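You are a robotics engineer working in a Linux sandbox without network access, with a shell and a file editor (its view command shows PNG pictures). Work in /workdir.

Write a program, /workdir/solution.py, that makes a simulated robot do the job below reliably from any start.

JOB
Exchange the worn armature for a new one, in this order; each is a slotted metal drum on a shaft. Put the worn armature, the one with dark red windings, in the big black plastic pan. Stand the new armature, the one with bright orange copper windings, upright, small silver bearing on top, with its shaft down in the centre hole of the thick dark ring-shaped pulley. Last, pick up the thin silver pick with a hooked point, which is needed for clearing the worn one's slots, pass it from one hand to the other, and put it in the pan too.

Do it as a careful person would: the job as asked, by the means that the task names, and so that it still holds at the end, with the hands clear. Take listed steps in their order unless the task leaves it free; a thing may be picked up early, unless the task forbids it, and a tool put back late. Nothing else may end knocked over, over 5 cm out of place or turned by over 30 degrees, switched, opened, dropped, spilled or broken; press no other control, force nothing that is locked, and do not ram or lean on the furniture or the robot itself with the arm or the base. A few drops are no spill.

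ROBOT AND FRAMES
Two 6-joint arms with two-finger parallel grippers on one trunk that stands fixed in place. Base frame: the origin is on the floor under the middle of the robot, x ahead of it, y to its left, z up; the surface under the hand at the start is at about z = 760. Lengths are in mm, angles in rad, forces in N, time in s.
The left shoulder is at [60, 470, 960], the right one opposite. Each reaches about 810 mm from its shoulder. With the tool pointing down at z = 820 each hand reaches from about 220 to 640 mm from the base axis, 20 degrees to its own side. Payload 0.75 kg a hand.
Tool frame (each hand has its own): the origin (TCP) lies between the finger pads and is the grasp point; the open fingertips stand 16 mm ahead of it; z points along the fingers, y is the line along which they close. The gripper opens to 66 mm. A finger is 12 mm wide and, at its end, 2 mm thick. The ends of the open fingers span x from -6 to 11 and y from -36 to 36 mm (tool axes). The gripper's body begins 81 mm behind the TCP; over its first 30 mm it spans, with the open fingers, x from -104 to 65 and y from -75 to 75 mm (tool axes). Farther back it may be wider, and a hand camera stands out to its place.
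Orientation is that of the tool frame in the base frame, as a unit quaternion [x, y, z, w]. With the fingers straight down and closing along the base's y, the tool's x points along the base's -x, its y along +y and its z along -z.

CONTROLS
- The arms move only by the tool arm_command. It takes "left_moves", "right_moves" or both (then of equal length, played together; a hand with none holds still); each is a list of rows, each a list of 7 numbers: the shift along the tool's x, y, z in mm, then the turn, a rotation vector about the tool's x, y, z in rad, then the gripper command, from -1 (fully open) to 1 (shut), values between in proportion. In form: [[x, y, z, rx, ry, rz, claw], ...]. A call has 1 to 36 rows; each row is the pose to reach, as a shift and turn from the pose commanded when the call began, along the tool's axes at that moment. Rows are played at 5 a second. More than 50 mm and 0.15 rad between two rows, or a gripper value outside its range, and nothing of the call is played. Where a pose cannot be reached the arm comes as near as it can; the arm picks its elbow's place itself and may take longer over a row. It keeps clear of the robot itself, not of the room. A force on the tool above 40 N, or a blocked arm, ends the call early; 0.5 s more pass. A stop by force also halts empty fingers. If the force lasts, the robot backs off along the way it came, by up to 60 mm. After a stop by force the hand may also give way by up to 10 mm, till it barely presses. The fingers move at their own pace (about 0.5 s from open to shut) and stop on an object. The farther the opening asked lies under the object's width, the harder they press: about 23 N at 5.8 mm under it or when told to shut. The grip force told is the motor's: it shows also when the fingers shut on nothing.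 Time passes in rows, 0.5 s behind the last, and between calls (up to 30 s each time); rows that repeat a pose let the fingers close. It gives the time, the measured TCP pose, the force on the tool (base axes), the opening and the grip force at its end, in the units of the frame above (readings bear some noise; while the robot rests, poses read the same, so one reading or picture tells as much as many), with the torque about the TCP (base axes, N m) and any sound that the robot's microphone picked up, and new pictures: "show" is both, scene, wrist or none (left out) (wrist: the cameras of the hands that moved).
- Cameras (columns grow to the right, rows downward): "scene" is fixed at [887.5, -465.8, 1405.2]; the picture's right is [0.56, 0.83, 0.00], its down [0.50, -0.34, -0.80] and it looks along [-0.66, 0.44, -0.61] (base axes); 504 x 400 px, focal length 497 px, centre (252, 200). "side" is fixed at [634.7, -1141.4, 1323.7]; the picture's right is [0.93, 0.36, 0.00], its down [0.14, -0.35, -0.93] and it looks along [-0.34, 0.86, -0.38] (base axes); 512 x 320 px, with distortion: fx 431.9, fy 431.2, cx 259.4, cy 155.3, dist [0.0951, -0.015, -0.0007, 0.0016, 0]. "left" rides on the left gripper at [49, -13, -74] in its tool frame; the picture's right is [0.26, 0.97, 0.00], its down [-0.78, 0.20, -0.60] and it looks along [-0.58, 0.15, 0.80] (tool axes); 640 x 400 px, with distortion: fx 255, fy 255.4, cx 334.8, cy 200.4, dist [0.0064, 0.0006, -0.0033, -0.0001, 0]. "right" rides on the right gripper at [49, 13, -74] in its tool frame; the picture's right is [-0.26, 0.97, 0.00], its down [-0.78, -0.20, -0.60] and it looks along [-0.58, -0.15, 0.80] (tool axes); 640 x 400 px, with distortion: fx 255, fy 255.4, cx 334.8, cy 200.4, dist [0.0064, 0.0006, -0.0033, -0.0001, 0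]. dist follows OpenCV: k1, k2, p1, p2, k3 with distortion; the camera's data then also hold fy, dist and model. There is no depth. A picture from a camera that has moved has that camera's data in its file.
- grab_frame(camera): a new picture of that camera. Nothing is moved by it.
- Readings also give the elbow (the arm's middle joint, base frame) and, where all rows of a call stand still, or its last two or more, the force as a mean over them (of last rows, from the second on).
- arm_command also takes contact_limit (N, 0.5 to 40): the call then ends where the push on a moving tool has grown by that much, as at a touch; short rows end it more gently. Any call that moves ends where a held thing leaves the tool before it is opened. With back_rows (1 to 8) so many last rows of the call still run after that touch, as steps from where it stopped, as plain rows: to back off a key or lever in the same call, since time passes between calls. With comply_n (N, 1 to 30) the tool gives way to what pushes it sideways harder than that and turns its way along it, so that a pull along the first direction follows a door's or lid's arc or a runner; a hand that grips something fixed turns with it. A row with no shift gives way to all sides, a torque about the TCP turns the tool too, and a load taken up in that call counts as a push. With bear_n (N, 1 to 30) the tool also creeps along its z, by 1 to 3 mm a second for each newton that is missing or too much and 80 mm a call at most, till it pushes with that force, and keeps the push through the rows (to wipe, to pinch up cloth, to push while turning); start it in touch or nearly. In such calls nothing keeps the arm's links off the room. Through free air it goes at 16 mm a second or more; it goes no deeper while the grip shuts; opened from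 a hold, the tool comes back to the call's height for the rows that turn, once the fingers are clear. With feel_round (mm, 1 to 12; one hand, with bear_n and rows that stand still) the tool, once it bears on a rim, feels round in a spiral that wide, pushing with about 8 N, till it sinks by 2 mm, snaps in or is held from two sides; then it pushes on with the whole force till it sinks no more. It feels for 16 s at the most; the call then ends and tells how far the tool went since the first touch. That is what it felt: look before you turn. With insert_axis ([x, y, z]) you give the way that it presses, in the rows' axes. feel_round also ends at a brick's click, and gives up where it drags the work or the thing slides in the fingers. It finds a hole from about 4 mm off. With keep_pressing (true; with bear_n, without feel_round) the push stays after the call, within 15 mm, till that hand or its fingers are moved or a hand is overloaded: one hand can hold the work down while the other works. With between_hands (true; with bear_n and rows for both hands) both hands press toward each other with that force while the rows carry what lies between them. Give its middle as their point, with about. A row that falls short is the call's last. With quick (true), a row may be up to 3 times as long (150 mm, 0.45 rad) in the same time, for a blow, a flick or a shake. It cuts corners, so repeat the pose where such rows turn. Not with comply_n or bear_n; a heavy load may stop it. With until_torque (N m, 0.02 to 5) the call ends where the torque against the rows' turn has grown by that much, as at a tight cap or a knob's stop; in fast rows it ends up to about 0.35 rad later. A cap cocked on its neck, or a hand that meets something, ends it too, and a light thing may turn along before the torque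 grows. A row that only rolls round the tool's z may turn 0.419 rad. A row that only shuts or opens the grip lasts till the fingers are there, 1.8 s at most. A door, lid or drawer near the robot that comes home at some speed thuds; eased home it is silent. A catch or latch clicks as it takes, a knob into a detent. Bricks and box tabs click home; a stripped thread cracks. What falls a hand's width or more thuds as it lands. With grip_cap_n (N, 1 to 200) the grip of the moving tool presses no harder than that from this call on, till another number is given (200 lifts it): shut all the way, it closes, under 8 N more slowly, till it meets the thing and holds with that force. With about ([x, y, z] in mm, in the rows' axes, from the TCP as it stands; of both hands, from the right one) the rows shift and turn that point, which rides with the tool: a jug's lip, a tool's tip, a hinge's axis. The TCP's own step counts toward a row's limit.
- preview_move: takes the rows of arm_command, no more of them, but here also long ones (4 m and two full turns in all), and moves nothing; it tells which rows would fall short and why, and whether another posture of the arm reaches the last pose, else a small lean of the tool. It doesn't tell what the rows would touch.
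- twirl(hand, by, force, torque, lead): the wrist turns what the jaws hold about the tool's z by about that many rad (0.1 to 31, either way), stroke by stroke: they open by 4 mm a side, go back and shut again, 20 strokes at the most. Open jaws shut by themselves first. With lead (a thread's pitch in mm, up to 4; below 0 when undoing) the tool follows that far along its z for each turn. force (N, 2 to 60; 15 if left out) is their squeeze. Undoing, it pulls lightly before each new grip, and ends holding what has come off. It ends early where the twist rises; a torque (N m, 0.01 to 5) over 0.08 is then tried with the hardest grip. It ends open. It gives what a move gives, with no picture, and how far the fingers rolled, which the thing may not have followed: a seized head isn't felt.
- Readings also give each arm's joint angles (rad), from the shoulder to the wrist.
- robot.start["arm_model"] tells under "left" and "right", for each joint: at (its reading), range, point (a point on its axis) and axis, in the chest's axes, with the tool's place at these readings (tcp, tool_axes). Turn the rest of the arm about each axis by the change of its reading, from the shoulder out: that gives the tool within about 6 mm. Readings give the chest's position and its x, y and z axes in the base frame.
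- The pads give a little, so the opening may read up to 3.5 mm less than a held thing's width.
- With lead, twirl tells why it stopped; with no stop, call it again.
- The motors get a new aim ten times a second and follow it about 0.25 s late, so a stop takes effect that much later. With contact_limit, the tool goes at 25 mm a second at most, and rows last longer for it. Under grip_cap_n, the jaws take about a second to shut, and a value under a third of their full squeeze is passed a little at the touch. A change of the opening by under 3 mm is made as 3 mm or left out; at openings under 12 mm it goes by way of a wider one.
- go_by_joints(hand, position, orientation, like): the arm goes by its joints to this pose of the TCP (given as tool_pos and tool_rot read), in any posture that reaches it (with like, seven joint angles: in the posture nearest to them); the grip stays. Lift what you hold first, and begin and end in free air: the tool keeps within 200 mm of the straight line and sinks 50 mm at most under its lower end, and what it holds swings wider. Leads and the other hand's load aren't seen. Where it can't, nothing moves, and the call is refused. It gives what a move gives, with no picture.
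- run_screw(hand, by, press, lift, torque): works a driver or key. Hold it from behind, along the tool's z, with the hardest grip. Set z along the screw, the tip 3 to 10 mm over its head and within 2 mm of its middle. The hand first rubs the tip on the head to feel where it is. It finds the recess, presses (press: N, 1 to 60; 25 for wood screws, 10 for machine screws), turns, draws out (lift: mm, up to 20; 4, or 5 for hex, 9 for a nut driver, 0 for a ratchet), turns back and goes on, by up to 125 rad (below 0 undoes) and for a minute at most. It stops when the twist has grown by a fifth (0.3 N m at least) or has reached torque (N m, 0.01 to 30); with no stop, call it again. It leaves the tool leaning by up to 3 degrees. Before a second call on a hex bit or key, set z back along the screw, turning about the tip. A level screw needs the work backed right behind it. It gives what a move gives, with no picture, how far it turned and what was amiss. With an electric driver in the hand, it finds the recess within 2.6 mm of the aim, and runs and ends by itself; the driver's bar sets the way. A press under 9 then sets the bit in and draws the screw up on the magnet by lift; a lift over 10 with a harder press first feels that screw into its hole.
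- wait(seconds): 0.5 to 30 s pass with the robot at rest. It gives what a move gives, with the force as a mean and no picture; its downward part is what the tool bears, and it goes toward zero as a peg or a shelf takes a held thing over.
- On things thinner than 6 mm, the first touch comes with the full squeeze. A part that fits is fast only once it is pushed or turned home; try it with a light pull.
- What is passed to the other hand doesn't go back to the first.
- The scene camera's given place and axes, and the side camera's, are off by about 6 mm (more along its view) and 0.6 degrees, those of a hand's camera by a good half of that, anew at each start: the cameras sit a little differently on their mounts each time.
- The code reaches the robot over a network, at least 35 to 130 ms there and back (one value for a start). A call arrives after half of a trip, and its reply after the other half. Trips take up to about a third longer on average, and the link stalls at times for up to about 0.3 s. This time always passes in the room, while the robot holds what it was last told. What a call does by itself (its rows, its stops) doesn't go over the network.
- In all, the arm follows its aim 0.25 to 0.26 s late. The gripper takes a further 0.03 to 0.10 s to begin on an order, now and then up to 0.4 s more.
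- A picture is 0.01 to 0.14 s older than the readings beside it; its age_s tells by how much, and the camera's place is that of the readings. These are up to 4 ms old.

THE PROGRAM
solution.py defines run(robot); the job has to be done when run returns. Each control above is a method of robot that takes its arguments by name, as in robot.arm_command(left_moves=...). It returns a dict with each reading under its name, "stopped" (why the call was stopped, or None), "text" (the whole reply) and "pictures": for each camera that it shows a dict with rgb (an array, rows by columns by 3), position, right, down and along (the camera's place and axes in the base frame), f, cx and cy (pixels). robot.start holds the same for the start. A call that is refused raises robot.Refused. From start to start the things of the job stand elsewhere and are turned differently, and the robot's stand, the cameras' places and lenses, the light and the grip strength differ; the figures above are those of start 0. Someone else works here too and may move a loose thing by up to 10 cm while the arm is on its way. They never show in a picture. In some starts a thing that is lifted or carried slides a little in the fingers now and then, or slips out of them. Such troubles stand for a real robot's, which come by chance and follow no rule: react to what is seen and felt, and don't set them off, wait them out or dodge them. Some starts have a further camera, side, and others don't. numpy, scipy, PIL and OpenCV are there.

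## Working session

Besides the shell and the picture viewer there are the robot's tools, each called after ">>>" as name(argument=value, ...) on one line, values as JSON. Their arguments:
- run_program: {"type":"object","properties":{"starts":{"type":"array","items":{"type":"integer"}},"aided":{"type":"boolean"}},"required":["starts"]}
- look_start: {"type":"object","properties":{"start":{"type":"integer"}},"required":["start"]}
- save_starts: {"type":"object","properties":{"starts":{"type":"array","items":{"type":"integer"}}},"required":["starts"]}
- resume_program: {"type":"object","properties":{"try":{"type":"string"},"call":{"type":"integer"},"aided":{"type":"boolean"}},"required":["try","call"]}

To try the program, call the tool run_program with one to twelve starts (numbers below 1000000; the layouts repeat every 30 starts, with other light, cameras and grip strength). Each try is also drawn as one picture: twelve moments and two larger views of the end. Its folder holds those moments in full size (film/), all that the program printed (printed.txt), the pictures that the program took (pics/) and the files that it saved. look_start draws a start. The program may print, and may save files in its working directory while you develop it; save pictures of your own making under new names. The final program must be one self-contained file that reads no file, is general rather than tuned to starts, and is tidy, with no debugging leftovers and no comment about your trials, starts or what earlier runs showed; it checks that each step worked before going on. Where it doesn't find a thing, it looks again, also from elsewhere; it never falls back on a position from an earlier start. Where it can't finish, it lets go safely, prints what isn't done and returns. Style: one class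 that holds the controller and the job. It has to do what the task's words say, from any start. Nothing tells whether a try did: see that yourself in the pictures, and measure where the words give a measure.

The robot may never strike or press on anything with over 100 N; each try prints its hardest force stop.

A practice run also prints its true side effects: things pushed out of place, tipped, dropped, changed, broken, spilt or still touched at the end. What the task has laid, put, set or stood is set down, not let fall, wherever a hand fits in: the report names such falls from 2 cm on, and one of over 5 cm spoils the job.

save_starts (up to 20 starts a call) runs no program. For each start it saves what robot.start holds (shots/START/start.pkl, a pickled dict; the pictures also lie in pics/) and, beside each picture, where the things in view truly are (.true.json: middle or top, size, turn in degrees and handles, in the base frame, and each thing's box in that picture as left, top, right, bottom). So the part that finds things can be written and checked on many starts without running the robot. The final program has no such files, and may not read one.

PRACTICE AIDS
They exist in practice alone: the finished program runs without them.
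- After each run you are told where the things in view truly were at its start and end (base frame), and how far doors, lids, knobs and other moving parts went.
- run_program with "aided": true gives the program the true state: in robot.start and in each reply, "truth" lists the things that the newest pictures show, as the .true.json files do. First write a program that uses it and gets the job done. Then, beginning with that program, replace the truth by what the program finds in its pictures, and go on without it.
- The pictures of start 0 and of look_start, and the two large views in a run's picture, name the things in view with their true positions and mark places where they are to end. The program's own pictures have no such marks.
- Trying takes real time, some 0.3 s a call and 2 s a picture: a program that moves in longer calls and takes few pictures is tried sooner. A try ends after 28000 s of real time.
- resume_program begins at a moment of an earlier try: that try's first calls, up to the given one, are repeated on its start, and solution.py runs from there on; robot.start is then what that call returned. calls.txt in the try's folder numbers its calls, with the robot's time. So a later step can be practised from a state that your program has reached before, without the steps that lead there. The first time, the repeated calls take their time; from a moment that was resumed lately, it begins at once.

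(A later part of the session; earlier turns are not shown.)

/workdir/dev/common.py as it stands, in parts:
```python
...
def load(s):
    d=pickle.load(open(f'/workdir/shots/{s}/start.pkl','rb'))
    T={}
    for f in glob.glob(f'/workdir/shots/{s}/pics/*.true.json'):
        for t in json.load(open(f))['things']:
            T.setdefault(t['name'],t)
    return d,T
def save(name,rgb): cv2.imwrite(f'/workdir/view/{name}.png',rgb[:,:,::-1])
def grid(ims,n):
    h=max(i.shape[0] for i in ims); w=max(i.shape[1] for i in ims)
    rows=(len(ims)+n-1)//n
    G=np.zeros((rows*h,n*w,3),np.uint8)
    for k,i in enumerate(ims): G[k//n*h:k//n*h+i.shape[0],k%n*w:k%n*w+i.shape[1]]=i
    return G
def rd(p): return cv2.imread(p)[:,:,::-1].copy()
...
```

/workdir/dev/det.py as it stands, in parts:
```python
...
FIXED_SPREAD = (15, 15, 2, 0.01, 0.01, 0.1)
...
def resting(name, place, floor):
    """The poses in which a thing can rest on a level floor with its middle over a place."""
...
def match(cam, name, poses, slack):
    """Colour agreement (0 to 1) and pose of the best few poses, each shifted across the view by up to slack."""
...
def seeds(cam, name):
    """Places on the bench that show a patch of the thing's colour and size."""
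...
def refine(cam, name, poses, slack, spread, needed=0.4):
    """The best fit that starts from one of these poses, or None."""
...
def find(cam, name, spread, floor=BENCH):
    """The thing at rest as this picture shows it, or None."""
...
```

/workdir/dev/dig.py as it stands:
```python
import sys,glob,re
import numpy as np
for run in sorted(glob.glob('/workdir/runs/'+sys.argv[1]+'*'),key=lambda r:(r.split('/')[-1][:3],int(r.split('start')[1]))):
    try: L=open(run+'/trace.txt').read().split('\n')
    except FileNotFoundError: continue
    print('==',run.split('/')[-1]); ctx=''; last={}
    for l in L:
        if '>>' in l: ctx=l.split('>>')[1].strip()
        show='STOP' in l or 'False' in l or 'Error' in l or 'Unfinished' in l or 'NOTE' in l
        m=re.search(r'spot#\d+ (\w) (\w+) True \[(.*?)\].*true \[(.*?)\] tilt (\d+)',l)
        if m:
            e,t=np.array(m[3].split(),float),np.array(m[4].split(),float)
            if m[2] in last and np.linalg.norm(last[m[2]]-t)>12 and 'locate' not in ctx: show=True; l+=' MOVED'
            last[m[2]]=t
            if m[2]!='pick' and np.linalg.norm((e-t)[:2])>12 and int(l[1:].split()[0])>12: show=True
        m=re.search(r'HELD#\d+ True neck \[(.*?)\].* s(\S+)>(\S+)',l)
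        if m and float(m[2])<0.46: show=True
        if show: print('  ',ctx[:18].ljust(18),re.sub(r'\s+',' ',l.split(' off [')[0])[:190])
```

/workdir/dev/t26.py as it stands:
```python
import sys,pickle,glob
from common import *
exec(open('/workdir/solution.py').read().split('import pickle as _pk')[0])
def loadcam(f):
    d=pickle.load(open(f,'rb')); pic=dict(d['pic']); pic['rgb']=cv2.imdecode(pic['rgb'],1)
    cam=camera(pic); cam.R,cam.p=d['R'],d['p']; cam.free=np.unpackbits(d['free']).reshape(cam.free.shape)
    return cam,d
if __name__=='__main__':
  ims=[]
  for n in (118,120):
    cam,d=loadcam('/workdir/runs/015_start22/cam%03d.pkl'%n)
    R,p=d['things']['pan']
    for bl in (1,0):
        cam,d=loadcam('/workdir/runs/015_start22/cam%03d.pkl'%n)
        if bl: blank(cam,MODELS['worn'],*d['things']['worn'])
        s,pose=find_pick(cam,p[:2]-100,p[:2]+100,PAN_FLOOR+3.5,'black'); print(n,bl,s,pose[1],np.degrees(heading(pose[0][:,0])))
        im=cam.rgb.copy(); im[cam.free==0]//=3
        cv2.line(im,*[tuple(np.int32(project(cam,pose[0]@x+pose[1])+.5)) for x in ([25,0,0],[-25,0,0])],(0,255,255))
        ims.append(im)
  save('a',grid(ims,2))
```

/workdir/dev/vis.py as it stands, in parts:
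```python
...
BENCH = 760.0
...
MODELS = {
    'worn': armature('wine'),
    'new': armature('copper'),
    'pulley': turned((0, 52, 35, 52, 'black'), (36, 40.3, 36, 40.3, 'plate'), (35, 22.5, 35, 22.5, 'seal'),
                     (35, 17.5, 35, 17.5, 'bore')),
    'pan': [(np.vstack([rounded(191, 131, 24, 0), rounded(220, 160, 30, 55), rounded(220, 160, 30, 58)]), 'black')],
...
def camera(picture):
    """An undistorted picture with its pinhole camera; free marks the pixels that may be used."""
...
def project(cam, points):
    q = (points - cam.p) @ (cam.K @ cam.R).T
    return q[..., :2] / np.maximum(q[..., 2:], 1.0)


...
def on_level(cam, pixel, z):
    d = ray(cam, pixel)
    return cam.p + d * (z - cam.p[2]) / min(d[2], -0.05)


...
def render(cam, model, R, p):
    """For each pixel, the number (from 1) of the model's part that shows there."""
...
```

```bash
cd /workdir/dev; python dig.py 022 | cut -c1-210
```

```text
== 022_start30
   survey left new    [45 t82] spot#16 l new False [317.9 318.5 815. ] tilt 0 az 0 (-) true [329 314 815] tilt 0 yaw -54.0
   carry left         [64 t110] HELD#25 True neck [ 2.3 -0. 15. ] pitch 12 roll -0.0 c [416.6 52.8 868.9] tilt 1 s0.45>0.45 true [418 52 868] tilt 1 yaw -73.0
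== 022_start32
   locate right worn  [17 t36] spot#7 r worn True [ 450.3 -172.7 815. ] tilt 0 az 0 (s0.60 w0.87) true [ 438 -172 815] tilt 0 yaw 28.0
   take_armature righ [19 t38] spot#8 r worn True [ 451.3 -170.9 815. ] tilt 0 az 0 (s0.56 w0.84) true [ 438 -172 815] tilt 0 yaw 28.0
   take_armature righ [21 t40] spot#9 r worn True [ 452.2 -170.4 815. ] tilt 0 az 0 (s0.50 w0.84) true [ 438 -172 815] tilt 0 yaw 28.0
   take_armature righ [23 t42] spot#10 r worn True [ 450.3 -170.9 815. ] tilt 0 az 0 (s0.47 w0.82) true [ 438 -172 815] tilt 0 yaw 28.0
   carry right        [31 t54] HELD#12 True neck [ 2.7 -0.3 15.6] pitch 9 roll 0.3 c [ 375.3 -369.6 902.4] tilt 11 s0.39>0.48 true [ 363 -370 901] tilt 11 yaw -22.0
   locate right pan   [41 t78] spot#13 r pan True [ 385.6 -367.2 815. ] tilt 0 az 169 (s0.94 w1.29) true [ 374 -364 789] tilt 0 yaw -12.0
   locate right worn  [43 t81] spot#14 r worn True [ 406. -373.6 801.1] tilt 52 az -14 (s0.58 w0.78) (s0.58 w0.78) (-) true [ 393 -370 801] tilt 53 yaw -17.0
   survey left new    [46 t90] spot#16 l new False [356.9 68.8 814.8] tilt 0 az 0 (-) (-) true [337 91 815] tilt 0 yaw 83.0
   carry left         [67 t127] HELD#25 True neck [ 4.7 0.2 17.5] pitch 41 roll 0.3 c [477.8 -41.2 867.3] tilt 0 s0.41>0.52 true [469 -49 868] tilt 3 yaw 145.0
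   let_go right       [124 t236] spot#33 r worn False [ 406. -373.6 801.1] tilt 52 az -14 (-) (-) true [ 396 -369 801] tilt 53 yaw -17.0
   locate right worn  [128 t242] spot#36 r worn True [ 408.6 -370.1 801.1] tilt 52 az -14 (s0.56 w0.71) (s0.55 w0.71) (-) true [ 396 -369 801] tilt 53 yaw -17.0
== 022_start33
   carry right        [30 t56] HELD#12 True neck [ 3.6 -0.1 15.2] pitch 22 roll -0.2 c [ 400. -336.1 902. ] tilt 14 s0.43>0.44 true [ 400 -339 901] tilt 15 yaw 19.0
   survey left new    [44 t87] spot#16 l new False [372.9 303. 814.9] tilt 0 az 0 (-) true [366 290 815] tilt 0 yaw -51.0
== 022_start35
   take_armature righ [20 t37] spot#9 r worn True [ 436.8 -231.8 815. ] tilt 0 az 0 (s0.52 w0.83) true [ 428 -242 815] tilt 0 yaw -179.0
   take_armature righ [23 t40] spot#10 r worn True [ 439.1 -232.2 815. ] tilt 0 az 0 (s0.42 w0.73) true [ 428 -242 815] tilt 0 yaw -179.0
   carry right        [28 t45] STOP arm_command stopped in row 5 (right hand): the held thing left the tool; the commanded pose is now the measured 
   carry right        [28 t47] << carry False
   locate right pan   [30 t51] spot#12 r pan True [ 356. -409.7 815. ] tilt 0 az 28 (s0.65 w1.05) true [ 339 -415 789] tilt 0 yaw -153.0
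   locate right worn  [32 t54] spot#13 r worn False [ 442.9 -230.2 815. ] tilt 0 az 0 (-) true [ 304 -223 796] tilt 125 yaw -24.0
   overview worn      [36 t58] spot#14 r worn True [ 315.2 -211.6 796.5] tilt 124 az 159 (s0.67 w0.88) true [ 304 -223 796] tilt 125 yaw -24.0
   take_armature righ [38 t63] spot#15 r worn True [ 314.6 -214.1 795.8] tilt 123 az 159 (s0.72 w0.93) true [ 304 -223 796] tilt 125 yaw -24.0
   take_armature righ [40 t65] spot#16 r worn True [ 313.9 -214.5 796.2] tilt 123 az 159 (s0.64 w0.83) true [ 304 -223 796] tilt 125 yaw -24.0
   take_armature righ [49 t77] HELD#18 True neck [ 1.6 -0.2 12.2] pitch 20 roll -0.2 c [ 300.3 -209.3 844.1] tilt 160 s0.16>0.53 true [ 292 -218 844] tilt 161 yaw -7.0
   locate right pan   [63 t104] spot#20 r pan True [ 356.1 -408.1 815. ] tilt 0 az 30 (s0.76 w1.14) true [ 339 -415 789] tilt 0 yaw -153.0
   locate right worn  [65 t106] spot#21 r worn True [ 381.2 -390.3 801.8] tilt 123 az -177 (s0.67 w0.86) true [ 367 -396 800] tilt 124 yaw 17.0
   survey left new    [68 t115] spot#22 l pulley True [430.6 -90.6 790. ] tilt 0 az 0 (s0.85 w1.25) true [ 420 -100 778] tilt 0 yaw -90.0
   survey left new    [68 t115] spot#23 l new True [424.4 33.6 815. ] tilt 0 az 0 (s0.56 w0.78) (s0.56 w0.80) true [414 25 815] tilt 0 yaw -8.0
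   survey left new    [70 t119] spot#24 l pulley True [433.7 -93.3 790. ] tilt 0 az 0 (s0.84 w1.22) true [ 420 -100 778] tilt 0 yaw -90.0
   survey left new    [70 t119] spot#25 l new True [426.6 30.8 815. ] tilt 0 az 0 (s0.68 w0.99) true [414 25 815] tilt 0 yaw -8.0
   locate left pulley [72 t122] spot#26 l pulley True [434.4 -94.6 790. ] tilt 0 az 0 (s0.81 w1.20) true [ 420 -100 778] tilt 0 yaw -90.0
   locate left new    [74 t124] spot#27 l new True [427.2 30.4 815. ] tilt 0 az 0 (s0.64 w0.95) true [414 25 815] tilt 0 yaw -8.0
   take_armature left [76 t129] spot#28 l new True [427.9 30.3 815. ] tilt 0 az 0 (s0.59 w0.87) true [414 25 815] tilt 0 yaw -8.0
   take_armature left [78 t130] spot#29 l new True [428.1 30. 815. ] tilt 0 az 0 (s0.46 w0.72) true [414 25 815] tilt 0 yaw -8.0
   take_armature left [80 t132] spot#30 l new True [428.1 29.3 815. ] tilt 0 az 0 (s0.48 w0.75) true [414 25 815] tilt 0 yaw -8.0
   carry left         [88 t149] HELD#32 True neck [ 4.8 0.2 14.7] pitch 45 roll -0.3 c [434.3 -95. 868.9] tilt 2 s0.41>0.50 true [420 -99 869] tilt 4 yaw -91.0
   carry left         [89 t149] STOP arm_command stopped in row 8 (left hand): the force on the tool passed its limit at 40 N (the readings are from 
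   lower_into_pulley  [90 t155] STOP arm_command stopped in row 4 (left hand): the force on the tool passed its limit at 40 N (the readings are from 
   lower_into_pulley  [91 t156] HELD#33 True neck [ 4.8 0.1 14.9] pitch 46 roll -0.4 c [434.7 -93.5 862. ] tilt 1 s0.44>0.45 true [421 -98 863] tilt 2 yaw -83.0
   lower_into_pulley  [92 t156] STOP arm_command stopped in row 2 (left hand): the force on the tool passed its limit at 40 N (the readings are from 
   locate left new    [100 t174] spot#34 l new True [434.9 -93.2 816.1] tilt 0 az 0 (s0.64 w0.93) true [419 -97 818] tilt 0 yaw -83.0
   carry right        [129 t235] NOTE shifted pan s0.47 (s0.51 w0.86) true [ 339 -415 789] tilt 0 yaw -153.0
   locate right pan   [131 t240] spot#39 r pan True [ 355.8 -416.4 815. ] tilt 0 az 27 (s0.90 w1.24) true [ 339 -415 789] tilt 0 yaw -153.0
   touch_down right   [136 t251] STOP arm_command stopped in row 6 (right hand): the force on the tool passed its limit at 40 N (the readings are from
   let_go right       [141 t263] spot#40 r worn True [ 384.7 -394.8 805.7] tilt 125 az -177 (s0.71 w0.83) true [ 371 -395 800] tilt 124 yaw 18.0
   locate right pan   [143 t266] spot#42 r pan True [ 361.2 -414.9 815. ] tilt 0 az 27 (s0.85 w1.22) true [ 345 -414 789] tilt 0 yaw -153.0
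   locate right worn  [145 t268] spot#43 r worn True [ 386.9 -396. 801.7] tilt 124 az -177 (s0.62 w0.77) (s0.63 w0.80) (-) true [ 371 -395 800] tilt 124 yaw 18.0
   locate left new    [148 t277] spot#44 l new True [434.9 -93. 816.2] tilt 0 az 0 (s0.64 w0.92) true [419 -97 818] tilt 0 yaw -83.0
== 022_start38
   survey left new    [46 t85] spot#16 l new False [394.5 145.8 815. ] tilt 0 az 0 (-) true [393 147 815] tilt 0 yaw 131.0
   survey left new    [48 t89] spot#18 l new True [406.4 152. 815. ] tilt 0 az 0 (s0.67 w0.98) true [393 147 815] tilt 0 yaw 131.0
   let_go right       [120 t220] spot#32 r worn True [ 442.2 -366.2 801.6] tilt 53 az 98 (-) (s0.60 w0.81) (-) true [ 438 -361 801] tilt 53 yaw 10.0
== 022_start39
   survey right worn  [9 t22] spot#4 r worn False [ 375. -234.5 815. ] tilt 0 az 0 (-) (-) (-) (-) true [ 371 -228 815] tilt 0 yaw 169.0
   take_armature righ [18 t38] spot#8 r worn True [ 381.2 -219.6 815. ] tilt 0 az 0 (s0.63 w0.94) true [ 371 -228 815] tilt 0 yaw 169.0
   take_armature righ [20 t39] spot#9 r worn True [ 382.7 -218. 815. ] tilt 0 az 0 (s0.55 w0.91) true [ 371 -228 815] tilt 0 yaw 169.0
   take_armature righ [22 t41] spot#10 r worn True [ 380.9 -218.7 815. ] tilt 0 az 0 (s0.53 w0.89) true [ 371 -228 815] tilt 0 yaw 169.0
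   locate right pan   [39 t69] spot#13 r pan True [ 362.8 -411.2 815. ] tilt 0 az 13 (s0.84 w1.22) true [ 350 -419 789] tilt 0 yaw 12.0
   locate right worn  [41 t71] spot#14 r worn True [ 376.4 -404.8 802.7] tilt 53 az 36 (s0.69 w0.93) true [ 362 -412 801] tilt 53 yaw 142.0
   survey left new    [44 t79] spot#15 l pulley True [482.9 -44.2 790. ] tilt 0 az 0 (s0.86 w1.24) true [470 -50 778] tilt 0 yaw -90.0
   survey left new    [44 t79] spot#16 l new True [472. 144.6 815. ] tilt 0 az 0 (s0.68 w0.84) true [459 141 815] tilt 0 yaw 134.0
   survey left new    [46 t83] spot#17 l pulley True [482.1 -43.9 790. ] tilt 0 az 0 (s0.80 w1.22) true [470 -50 778] tilt 0 yaw -90.0
   survey left new    [46 t83] spot#18 l new True [471.2 147. 815. ] tilt 0 az 0 (s0.68 w1.03) true [459 141 815] tilt 0 yaw 134.0
   locate left pulley [48 t85] spot#19 l pulley True [482. -43.6 790. ] tilt 0 az 0 (s0.79 w1.19) true [470 -50 778] tilt 0 yaw -90.0
   take_armature left [52 t92] spot#21 l new False [467.5 147.5 815. ] tilt 0 az 0 (-) true [367 143 810] tilt 51 yaw 121.0
   take_armature left [53 t93] << take_armature False
   locate left new    [55 t97] spot#22 l new False [467.5 147.5 815. ] tilt 0 az 0 (-) true [360 143 797] tilt 53 yaw 120.0
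   overview new       [58 t100] spot#23 l new True [367.3 147.3 795.3] tilt 52 az 0 (s0.66 w0.95) true [360 143 797] tilt 53 yaw 120.0
   take_armature left [65 t107] spot#26 l new False [365.7 148.8 796.1] tilt 54 az 0 (-) true [360 143 797] tilt 53 yaw 120.0
   take_armature left [71 t115] HELD#27 True neck [ 4.4 -0. 9.8] pitch 27 roll -0.1 c [346.8 152.3 843.6] tilt 30 s0.23>0.51 true [341 148 844] tilt 29 yaw 124.0
   locate left new    [89 t143] spot#30 l new True [480.8 -42.4 817.8] tilt 0 az 0 (s0.43 w0.63) (s0.58 w0.86) true [468 -48 818] tilt 0 yaw 77.0
   touch_down right   [124 t213] STOP arm_command stopped in row 5 (right hand): the force on the tool passed its limit at 45 N (the readings are from
   let_go right       [129 t224] spot#35 r worn True [ 381.6 -408.9 802. ] tilt 51 az 36 (s0.66 w0.84) true [ 366 -412 801] tilt 53 yaw 142.0
   locate right pan   [131 t227] spot#37 r pan True [ 369.2 -414.5 815. ] tilt 0 az 12 (s0.84 w1.21) true [ 356 -417 789] tilt 0 yaw 13.0
   locate right worn  [133 t229] spot#38 r worn True [ 380.6 -408.7 802.6] tilt 53 az 35 (s0.73 w0.97) true [ 366 -412 801] tilt 53 yaw 142.0
   locate left new    [136 t237] spot#39 l new True [480.4 -42.5 817.6] tilt 0 az 0 (s0.57 w0.84) true [468 -48 818] tilt 0 yaw 77.0
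== 022_start48
   locate right pan   [15 t32] spot#6 r pan False [575.6 211.2 817.6] tilt 0 az 116 (-) (-) true [ 351 -369 789] tilt 0 yaw -59.0
   take_armature righ [26 t48] spot#11 r worn False [ 354.2 -116.8 815. ] tilt 0 az 0 (-) true [ 355 -118 815] tilt 0 yaw -46.0
   take_armature righ [30 t53] HELD#12 True neck [ 4. -0. 12.9] pitch 5 roll 0.1 c [ 353.6 -118.2 838.7] tilt 0 s0.42>0.54 true [ 355 -118 839] tilt 1 yaw -46.0
   survey left new    [49 t94] spot#17 l new False [335.8 191.5 815.2] tilt 0 az 0 (-) (s0.44 w0.52) (s0.42 w0.50) true [344 191 815] tilt 0 yaw -70.0
   lower_into_pulley  [71 t123] HELD#27 True neck [ 4. -0.1 13.9] pitch 24 roll 0.4 c [420.9 0.7 866.8] tilt 0 s0.43>0.46 true [419 2 867] tilt 1 yaw -107.0
== 022_start50
   locate right pan   [16 t31] spot#6 r pan True [ 343.9 -455.1 815. ] tilt 0 az 110 (s0.71 w1.13) true [ 342 -442 789] tilt 0 yaw 111.0
   survey left new    [45 t80] spot#16 l new False [420.9 153.3 814.9] tilt 0 az 0 (-) (-) (-) true [415 152 815] tilt 0 yaw -37.0
== 022_start51
   locate right pan   [15 t32] spot#6 r pan True [ 386.3 -361.3 815. ] tilt 0 az 162 (s0.88 w1.29) true [ 380 -351 789] tilt 0 yaw -16.0
   locate right worn  [17 t36] spot#7 r worn True [ 495.3 -180.7 815. ] tilt 0 az 0 (s0.62 w0.83) true [ 481 -170 815] tilt 0 yaw -82.0
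   take_armature righ [19 t38] spot#8 r worn True [ 496.9 -178.4 815. ] tilt 0 az 0 (s0.57 w0.85) true [ 481 -170 815] tilt 0 yaw -82.0
   take_armature righ [21 t40] spot#9 r worn True [ 495.4 -179.5 815. ] tilt 0 az 0 (s0.48 w0.80) true [ 481 -170 815] tilt 0 yaw -82.0
   take_armature righ [23 t42] spot#10 r worn True [ 494.6 -179.8 815. ] tilt 0 az 0 (s0.41 w0.72) true [ 481 -170 815] tilt 0 yaw -82.0
   carry right        [30 t54] NOTE shifted pan s0.44 (s0.47 w0.87) (-) (-) true [ 380 -351 789] tilt 0 yaw -16.0
   carry right        [32 t59] spot#12 r pan True [ 369.9 -366.2 815. ] tilt 0 az 163 (s0.90 w1.21) true [ 380 -351 789] tilt 0 yaw -16.0
   locate right pan   [44 t81] spot#14 r pan True [ 389.1 -360.4 815. ] tilt 0 az 163 (s0.88 w1.28) true [ 380 -351 789] tilt 0 yaw -16.0
   locate right worn  [46 t83] spot#15 r worn True [ 395.6 -375.5 801.4] tilt 53 az 18 (s0.47 w0.70) (s0.50 w0.73) (-) true [ 385 -366 801] tilt 53 yaw -89.0
   survey left new    [49 t93] spot#17 l new False [370.4 114.2 814.6] tilt 0 az 0 (-) (-) true [373 116 815] tilt 0 yaw 61.0
   carry left         [69 t127] HELD#26 True neck [ 2.5 0.1 14.2] pitch 43 roll 0.4 c [477.6 -46.1 868.4] tilt 1 s0.45>0.45 true [471 -48 868] tilt 2 yaw 110.0
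== 022_start53
   locate right pan   [15 t34] spot#6 r pan True [ 441.9 -299.2 815. ] tilt 0 az 107 (s0.63 w1.05) true [ 445 -319 789] tilt 0 yaw -74.0
   locate right worn  [17 t38] spot#7 r worn True [475.6 -82.6 815. ] tilt 0 az 0 (s0.72 w1.03) true [ 483 -107 815] tilt 0 yaw -8.0
   take_armature righ [19 t40] spot#8 r worn True [475.5 -83.2 815. ] tilt 0 az 0 (s0.60 w0.88) true [ 483 -107 815] tilt 0 yaw -8.0
   take_armature righ [21 t42] spot#9 r worn True [474.8 -83.8 815. ] tilt 0 az 0 (s0.59 w0.92) true [ 483 -107 815] tilt 0 yaw -8.0
   take_armature righ [23 t43] spot#10 r worn True [474.5 -83.9 815. ] tilt 0 az 0 (s0.51 w0.78) true [ 483 -107 815] tilt 0 yaw -8.0
   locate right pan   [39 t71] spot#13 r pan True [ 445.1 -297.9 815. ] tilt 0 az 107 (s0.84 w1.23) true [ 445 -319 789] tilt 0 yaw -74.0
   locate right worn  [41 t73] spot#14 r worn True [ 426.9 -274.3 801.8] tilt 54 az 81 (s0.64 w0.90) true [ 428 -295 801] tilt 53 yaw 6.0
   take_armature left [60 t102] STOP arm_command stopped in row 5 (left hand): the held thing left the tool; the commanded pose is now the measured o
   take_armature left [60 t104] << take_armature False
   carry left         [75 t124] HELD#29 True neck [ 6.5 0.1 15.8] pitch 24 roll -0.3 c [472.8 58.1 869.3] tilt 1 s0.45>0.46 true [465 54 869] tilt 1 yaw -116.0
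== 022_start56
   locate right pulle [13 t29] spot#5 r pulley True [459. -33.4 790. ] tilt 0 az 0 (s0.79 w1.18) true [470 -50 778] tilt 0 yaw -90.0
   locate right pan   [16 t35] spot#6 r pan True [ 391.1 -428.7 815. ] tilt 0 az 71 (s0.85 w1.28) true [ 385 -441 789] tilt 0 yaw -111.0
   locate right worn  [18 t39] spot#7 r worn True [ 478.1 -153.8 815. ] tilt 0 az 0 (s0.67 w0.94) true [ 482 -172 815] tilt 0 yaw 161.0
   take_armature righ [20 t41] spot#8 r worn True [ 478.9 -151.9 815. ] tilt 0 az 0 (s0.56 w0.84) true [ 482 -172 815] tilt 0 yaw 161.0
   take_armature righ [23 t44] spot#9 r worn True [ 476.6 -153.2 815. ] tilt 0 az 0 (s0.46 w0.77) true [ 482 -172 815] tilt 0 yaw 161.0
   take_armature righ [25 t46] spot#10 r worn True [ 475.5 -154.2 815. ] tilt 0 az 0 (s0.47 w0.76) true [ 482 -172 815] tilt 0 yaw 161.0
   locate right pan   [42 t74] spot#13 r pan True [ 388.9 -427.2 815. ] tilt 0 az 71 (s0.85 w1.27) true [ 385 -441 789] tilt 0 yaw -111.0
   locate right worn  [44 t76] spot#14 r worn True [ 394.5 -398.1 801.7] tilt 53 az 50 (s0.56 w0.81) true [ 392 -412 801] tilt 53 yaw 156.0
   carry left         [65 t109] STOP arm_command stopped in row 32 (left hand): the held thing left the tool; the commanded pose is now the measured 
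   carry left         [65 t117] << carry False
   locate left new    [67 t119] spot#25 l new True [465. -23.7 850.8] tilt 0 az 0 (-) (-) (s0.42 w0.68) true [452 -22 851] tilt 0 yaw 43.0
   take_armature left [69 t122] spot#26 l new True [464.6 -25.6 848.3] tilt 0 az 0 (s0.50 w0.80) true [452 -22 851] tilt 0 yaw 43.0
   take_armature left [72 t126] spot#27 l new True [464.8 -25.3 849.2] tilt 0 az 0 (s0.42 w0.74) true [452 -22 851] tilt 0 yaw 43.0
   take_armature left [75 t128] spot#28 l new False [464.8 -25.3 849.2] tilt 0 az 0 (-) true [452 -22 851] tilt 0 yaw 43.0
   take_armature left [79 t132] HELD#29 True neck [ 3.4 0. 11.8] pitch 37 roll 0.1 c [462.9 -22.6 874.3] tilt 3 s0.38>0.41 true [453 -23 874] tilt 0 yaw 43.0
   carry left         [82 t140] HELD#30 True neck [ 3.4 0.1 11.9] pitch 36 roll 0.1 c [473. -44.6 869.9] tilt 5 s0.44>0.45 true [463 -45 870] tilt 8 yaw 59.0
   lower_into_pulley  [85 t151] HELD#31 True neck [ 4.4 0. 10.6] pitch 35 roll -0.1 c [476.1 -43. 864.9] tilt 7 s0.43>0.49 true [466 -43 864] tilt 8 yaw 25.0
   locate left pick   [96 t173] spot#33 l pick False [ 376.5 -151.5 763.5] tilt 0 az -73 (0.44) (0.44) true [ 362 -105 764] tilt 0 yaw -75.0
== 022_start61
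   let_go right       [29 t54] << take_armature False
   locate right worn  [33 t61] spot#12 r worn True [531.6 -6.7 793.2] tilt 126 az 14 (-) (s0.53 w0.85) (-) (-) true [518 -4 798] tilt 118 yaw -140.0
   take_armature righ [45 t81] HELD#16 True neck [ 6.2 -0.2 15.8] pitch 41 roll 0.0 c [538.3 -3.4 838.9] tilt 166 s0.23>0.48 true [528 -2 838] tilt 164 yaw -146.0
   carry right        [123 t233] NOTE shifted pan s0.44 (s0.46 w0.82) (-) true [ 287 -233 789] tilt 0 yaw -100.0
```

```bash
cd /workdir/runs; for s in 35 39 32; do echo == $s; awk '/<< pass_pick True/{f=1} /pick_binned/{if(f)exit} f' 022_start$s/trace.txt | sed 's/ off \[.*//; s/  */ /g' | cut -c1-130; done; echo; sed 's/ off \[.*//; s/  */ /g' 022_start35/trace.txt | awk -F'[[ ]' '$2>=83 && $2<=98' | cut -c1-150
```

```text
== 35
[126 t225] << pass_pick True
[126 t225] >> bring_over right pan
[126 t225] >> carry right
[128 t235] move r [ 296 -410 865] err [-1.3 2.6 1.2] 0.9 F [11 5 -1] gap 5.80 bend 2.24 
[128 t235] << carry True
[129 t235] NOTE shifted pan s0.47 (s0.51 w0.86) true [ 339 -415 789] tilt 0 yaw -153.0
[129 t235] >> locate right pan
[130 t240] move r [ 309 -409 1076] err [ 0.2 -4. -2.3] 0.9 F [-10 -4 -9] gap 5.80 bend 1.67 
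[131 t240] spot#39 r pan True [ 355.8 -416.4 815. ] tilt 0 az 27 (s0.90 w1.24) true [ 339 -415 789] tilt 0 yaw -153.0
[131 t240] >> carry right
[132 t247] move r [ 294 -415 865] err [ 0.1 3.6 -0.7] 1.6 F [0 1 7] gap 5.80 bend 2.24 
[132 t247] << carry True
[133 t247] unshifted pan s0.51 true [ 339 -415 789] tilt 0 yaw -153.0
[133 t247] >> carry right
[134 t248] move r [ 294 -415 865] err [-2. 0.7 -3.1] 0.6 F [13 4 -3] gap 5.80 bend 2.25 
[134 t248] << carry True
[134 t248] >> lay_pick right
[134 t248] >> touch_down right
[135 t251] move r [ 294 -415 788] err [1.2 0.5 0.2] 0.3 F [3 0 7] gap 5.80 bend 2.31 
[136 t251] STOP arm_command stopped in row 6 (right hand): the force on the tool passed its limit at 40 N (the readings are from
[136 t253] move r [ 294 -415 774] err [-0.1 -0.1 5.7] 0.4 F [-4 -3 5] gap 5.80 bend 2.32 HALTED
[136 t253] >> let_go right
[138 t256] grip r [ 8 18 18] F [-7 -3 7] gap 17.40 0.10 
[139 t258] move r [ 294 -415 840] err [-1.8 0.1 -3.6] 0.7 F [ -1 0 -12] gap 18.00 bend 2.28 
[140 t263] move r [ 293 -422 950] err [-0.4 -0.1 0.6] 0.7 F [ 0 2 -9] gap 59.70 bend 2.09 
[141 t263] spot#40 r worn True [ 384.7 -394.8 805.7] tilt 125 az -177 (s0.71 w0.83) true [ 371 -395 800] tilt 124 yaw 18.0
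== 39
[118 t199] << pass_pick True
[118 t199] >> bring_over right pan
[118 t199] >> carry right
[120 t209] move r [ 306 -432 865] err [-0.4 1.8 2.7] 0.9 F [8 1 1] gap 6.10 bend 2.22 
[120 t209] << carry True
[121 t209] unshifted pan s0.44 (-) (s0.49 w0.85) (-) true [ 350 -419 789] tilt 0 yaw 12.0
[121 t209] >> carry right
[122 t211] move r [ 306 -432 865] err [-1.2 -0.5 -0.8] 0.3 F [-10 -1 0] gap 6.10 bend 2.22 
[122 t211] << carry True
[122 t211] >> lay_pick right
[122 t211] >> touch_down right
[123 t213] move r [ 306 -432 788] err [-0.1 1. -0.8] 0.2 F [ 2 -2 7] gap 6.10 bend 2.29 
[124 t213] STOP arm_command stopped in row 5 (right hand): the force on the tool passed its limit at 45 N (the readings are from
[124 t215] move r [ 306 -432 774] err [-0. 2. 6.2] 0.3 F [-4 0 5] gap 6.10 bend 2.29 HALTED
[124 t215] >> let_go right
[126 t217] grip r [ 9 18 18] F [0 1 3] gap 18.10 0.10 
[127 t219] move r [ 306 -430 840] err [-0.7 -1.4 -1.8] 0.3 F [-1 0 -8] gap 18.20 bend 2.25 
[128 t224] move r [ 299 -441 957] err [ 0.6 -0. 0. ] 0.4 F [ 0 2 -8] gap 59.70 bend 2.06 
[129 t224] spot#35 r worn True [ 381.6 -408.9 802. ] tilt 51 az 36 (s0.66 w0.84) true [ 366 -412 801] tilt 53 yaw 142.0
== 32
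[113 t210] << pass_pick True
[113 t210] >> bring_over right pan
[113 t210] >> carry right
[115 t220] move r [ 326 -385 865] err [-0.8 0.5 2. ] 0.9 F [11 5 -4] gap 5.60 bend 2.11 
[115 t220] << carry True
[116 t220] unshifted pan s0.82 true [ 374 -364 789] tilt 0 yaw -12.0
[116 t220] >> carry right
[117 t222] move r [ 326 -385 865] err [-0.2 -1.1 -1.1] 0.5 F [-10 -4 -1] gap 5.60 bend 2.11 
[117 t222] << carry True
[117 t222] >> lay_pick right
[117 t222] >> touch_down right
[118 t224] move r [ 326 -385 788] err [ 0.4 1. -0.6] 0.3 F [3 0 6] gap 5.60 bend 2.18 
[119 t226] move r [ 326 -385 774] err [-0.2 1. 4.6] 0.2 F [-2 -2 24] gap 5.60 bend 2.18 
[119 t226] >> let_go right
[121 t229] grip r [ 8 18 18] F [-3 0 2] gap 17.50 0.00 
[122 t231] move r [ 325 -384 839] err [-1. 0.1 -0.5] 0.3 F [ -2 0 -10] gap 17.80 bend 2.14 
[123 t236] move r [ 319 -376 948] err [ 0.3 -2. -0.9] 0.3 F [ 0 -1 -8] gap 59.80 bend 1.98 
[124 t236] spot#33 r worn False [ 406. -373.6 801.1] tilt 52 az -14 (-) (-) true [ 396 -369 801] tilt 53 yaw -17.0

[83 t137] move l [420 28 883] err [ 0.4 0.2 -2.2] 0.5 F [ 2 -5 -14] gap 26.40 bend 1.13 
[84 t137] HELD#31 True neck [ 4.3 0.2 13.6] pitch 48 roll -0.5 c [425.9 29.4 837.1] tilt 2 s0.47>0.47 true [412 25 837] tilt 1 yaw -8.0
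[84 t137] << take_armature True
[84 t137] >> rehang left
[84 t137] << rehang True
[84 t137] >> bring_over left pulley
[84 t137] >> carry left
[86 t149] move l [432 -87 920] err [-0.1 0.8 -6. ] 0.9 F [ 1 -2 1] gap 26.40 bend 0.94 
[86 t149] << carry True
[87 t149] unshifted pulley s0.76 true [ 420 -100 778] tilt 0 yaw -90.0
[88 t149] HELD#32 True neck [ 4.8 0.2 14.7] pitch 45 roll -0.3 c [434.3 -95. 868.9] tilt 2 s0.41>0.50 true [420 -99 869] tilt 4 yaw -91.0
[88 t149] >> carry left
[89 t149] STOP arm_command stopped in row 8 (left hand): the force on the tool passed its limit at 40 N (the readings are from 
[89 t155] move l [431 -88 921] err [ -0.5 1.6 -12.1] 3.1 F [-4 5 -3] gap 26.40 bend 0.93 HALTED
[89 t155] << carry True
[89 t155] >> lower_into_pulley left
[90 t155] STOP arm_command stopped in row 4 (left hand): the force on the tool passed its limit at 40 N (the readings are from 
[90 t156] move l [431 -88 911] err [ 0.9 0.8 -3.7] 1.2 F [ 1 -3 0] gap 26.40 bend 0.94 HALTED
[91 t156] HELD#33 True neck [ 4.8 0.1 14.9] pitch 46 roll -0.4 c [434.7 -93.5 862. ] tilt 1 s0.44>0.45 true [421 -98 863] tilt 2 yaw -83.0
[92 t156] STOP arm_command stopped in row 2 (left hand): the force on the tool passed its limit at 40 N (the readings are from 
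[92 t161] move l [431 -88 907] err [ 0.4 4.4 -8.8] 1.1 F [-2 0 -1] gap 26.40 bend 0.97 HALTED
[93 t163] move l [431 -88 880] err [1.9 0.8 3.9] 0.3 F [ 1 -2 2] gap 26.40 bend 0.98 
[93 t163] >> touch_down left
[94 t164] move l [431 -88 871] err [-0.2 -0.4 0.1] 0.3 F [ 2 -2 2] gap 26.40 bend 0.99 
[95 t166] move l [431 -88 855] err [-0.4 -1. 7.1] 0.7 F [-1 2 4] gap 26.40 bend 1.00 
[95 t166] << lower_into_pulley True
[95 t166] >> let_go left
[97 t169] grip l [29 44 44] F [0 0 0] gap 44.40 0.10 
[98 t171] move l [411 -48 904] err [ 0.3 -0.4 9.2] 0.9 F [ 12 -16 -4] gap 44.40 bend 1.25 
[98 t171] >> new_seated
[98 t171] >> locate left new
```

```bash
cd /workdir/dev; cat > t41.py <<'E'
from common import *
ims=[]
for s in (35,39):
    L=open('/workdir/runs/022_start%d/trace.txt'%s).read()
    import re
    k=int(re.findall(r'pick_binned#(\d+)',L)[-1]); ims+=[rd('/workdir/runs/022_start%d/shot%03d.jpg'%(s,j)) for j in (k,k+1)]
save('a',grid(ims,2))
E
python t41.py
```

```text
(no output)
```

View /workdir/view/a.png

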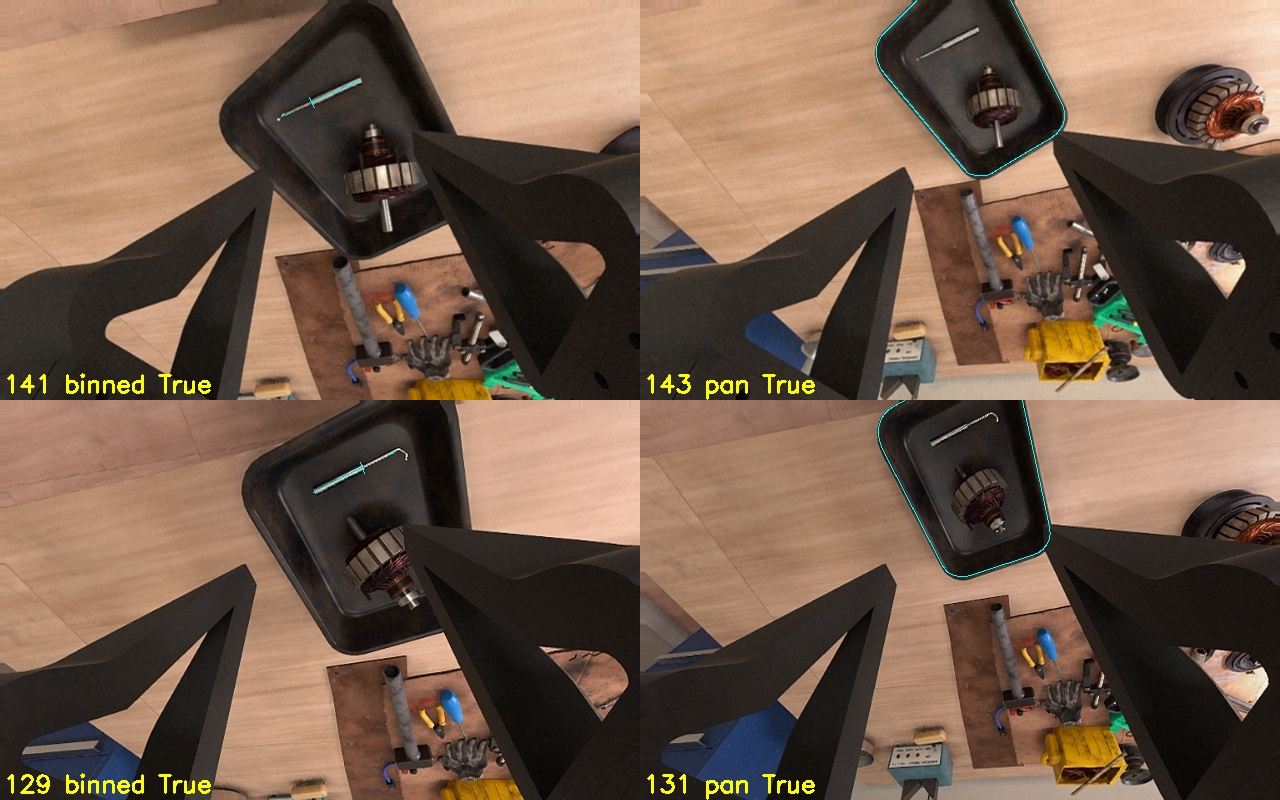

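```bash
cd /workdir/dev; ls ../runs/022_start48/pics | head -8; cat > t42.py <<'E'
from t26 import *
ims=[]
for f in sorted(glob.glob('/workdir/runs/022_start48/pics/*scene.png'))[:3]:
    J=json.load(open(f[:-4]+'.json')); J=J.get('camera',J); J['rgb']=rd(f)
    try: cam=camera(J)
    except Exception as e: print(J.keys()); break
    print(f,seeds(cam,'pan')); 
    for seed in seeds(cam,'pan'):
        colour,R,p=match(cam,'pan',resting('pan',seed,BENCH),40)[0]
        height = BENCH+55; place = on_level(cam, project(cam, p + 55 * R[:, 2]), height)
        r=refine(cam,'pan',resting('pan',place,BENCH),12,FIXED_SPREAD,0.1); print('  ',colour,r and (r.p,r.support,r.worth))
    r=find(cam,'pan',FIXED_SPREAD); im=cam.rgb.copy()
    if r: im[cv2.Canny(render(cam,MODELS['pan'],r.R,r.p)*25,5,5)>0]=(0,255,255)
    ims.append(im)
save('a',grid(ims,3))
E
python t42.py
```

```text
000_left.json
000_left.png
000_right.json
000_right.png
000_scene.json
000_scene.png
000_side.json
000_side.png
/workdir/runs/022_start48/pics/000_scene.png [[ 372. -384.  795.]
 [ 222. -600.  795.]
 [ 426.    0.  795.]]
   0.88310134 (array([ 349.65378507, -374.10647025,  760.91602967]), np.float64(0.3964891637068961), np.float64(0.8398333991271232))
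   0.30715868 (array([ 161.75357082, -580.34768774,  755.10409465]), np.float64(0.2606535174520142), np.float64(0.4297354437978394))
   -0.4729309 None
/workdir/runs/022_start48/pics/001_scene.png [[ 372. -384.  795.]
 [ 222. -600.  795.]
 [ 426.    0.  795.]]
   0.8827194 (array([ 349.71009582, -373.74295657,  760.93127945]), np.float64(0.3942740819846068), np.float64(0.8375344536696349))
   0.31126195 (array([ 163.07680879, -585.44796837,  754.8836125 ]), np.float64(0.27582550750173135), np.float64(0.4409417133132319))
   -0.47128972 None
/workdir/runs/022_start48/pics/016_scene.png [[ 366. -396.  795.]
 [ 432.    6.  795.]
 [ 222. -108.  795.]]
   0.90074253 (array([ 349.52196345, -373.50640364,  760.992347  ]), np.float64(0.3935121650695968), np.float64(0.8438159878254103))
   -0.4538926 None
   0.19445601 (array([ 157.49621826, -104.91874625,  764.33338309]), np.float64(0.22977840432419286), np.float64(0.33904679396643145))
```

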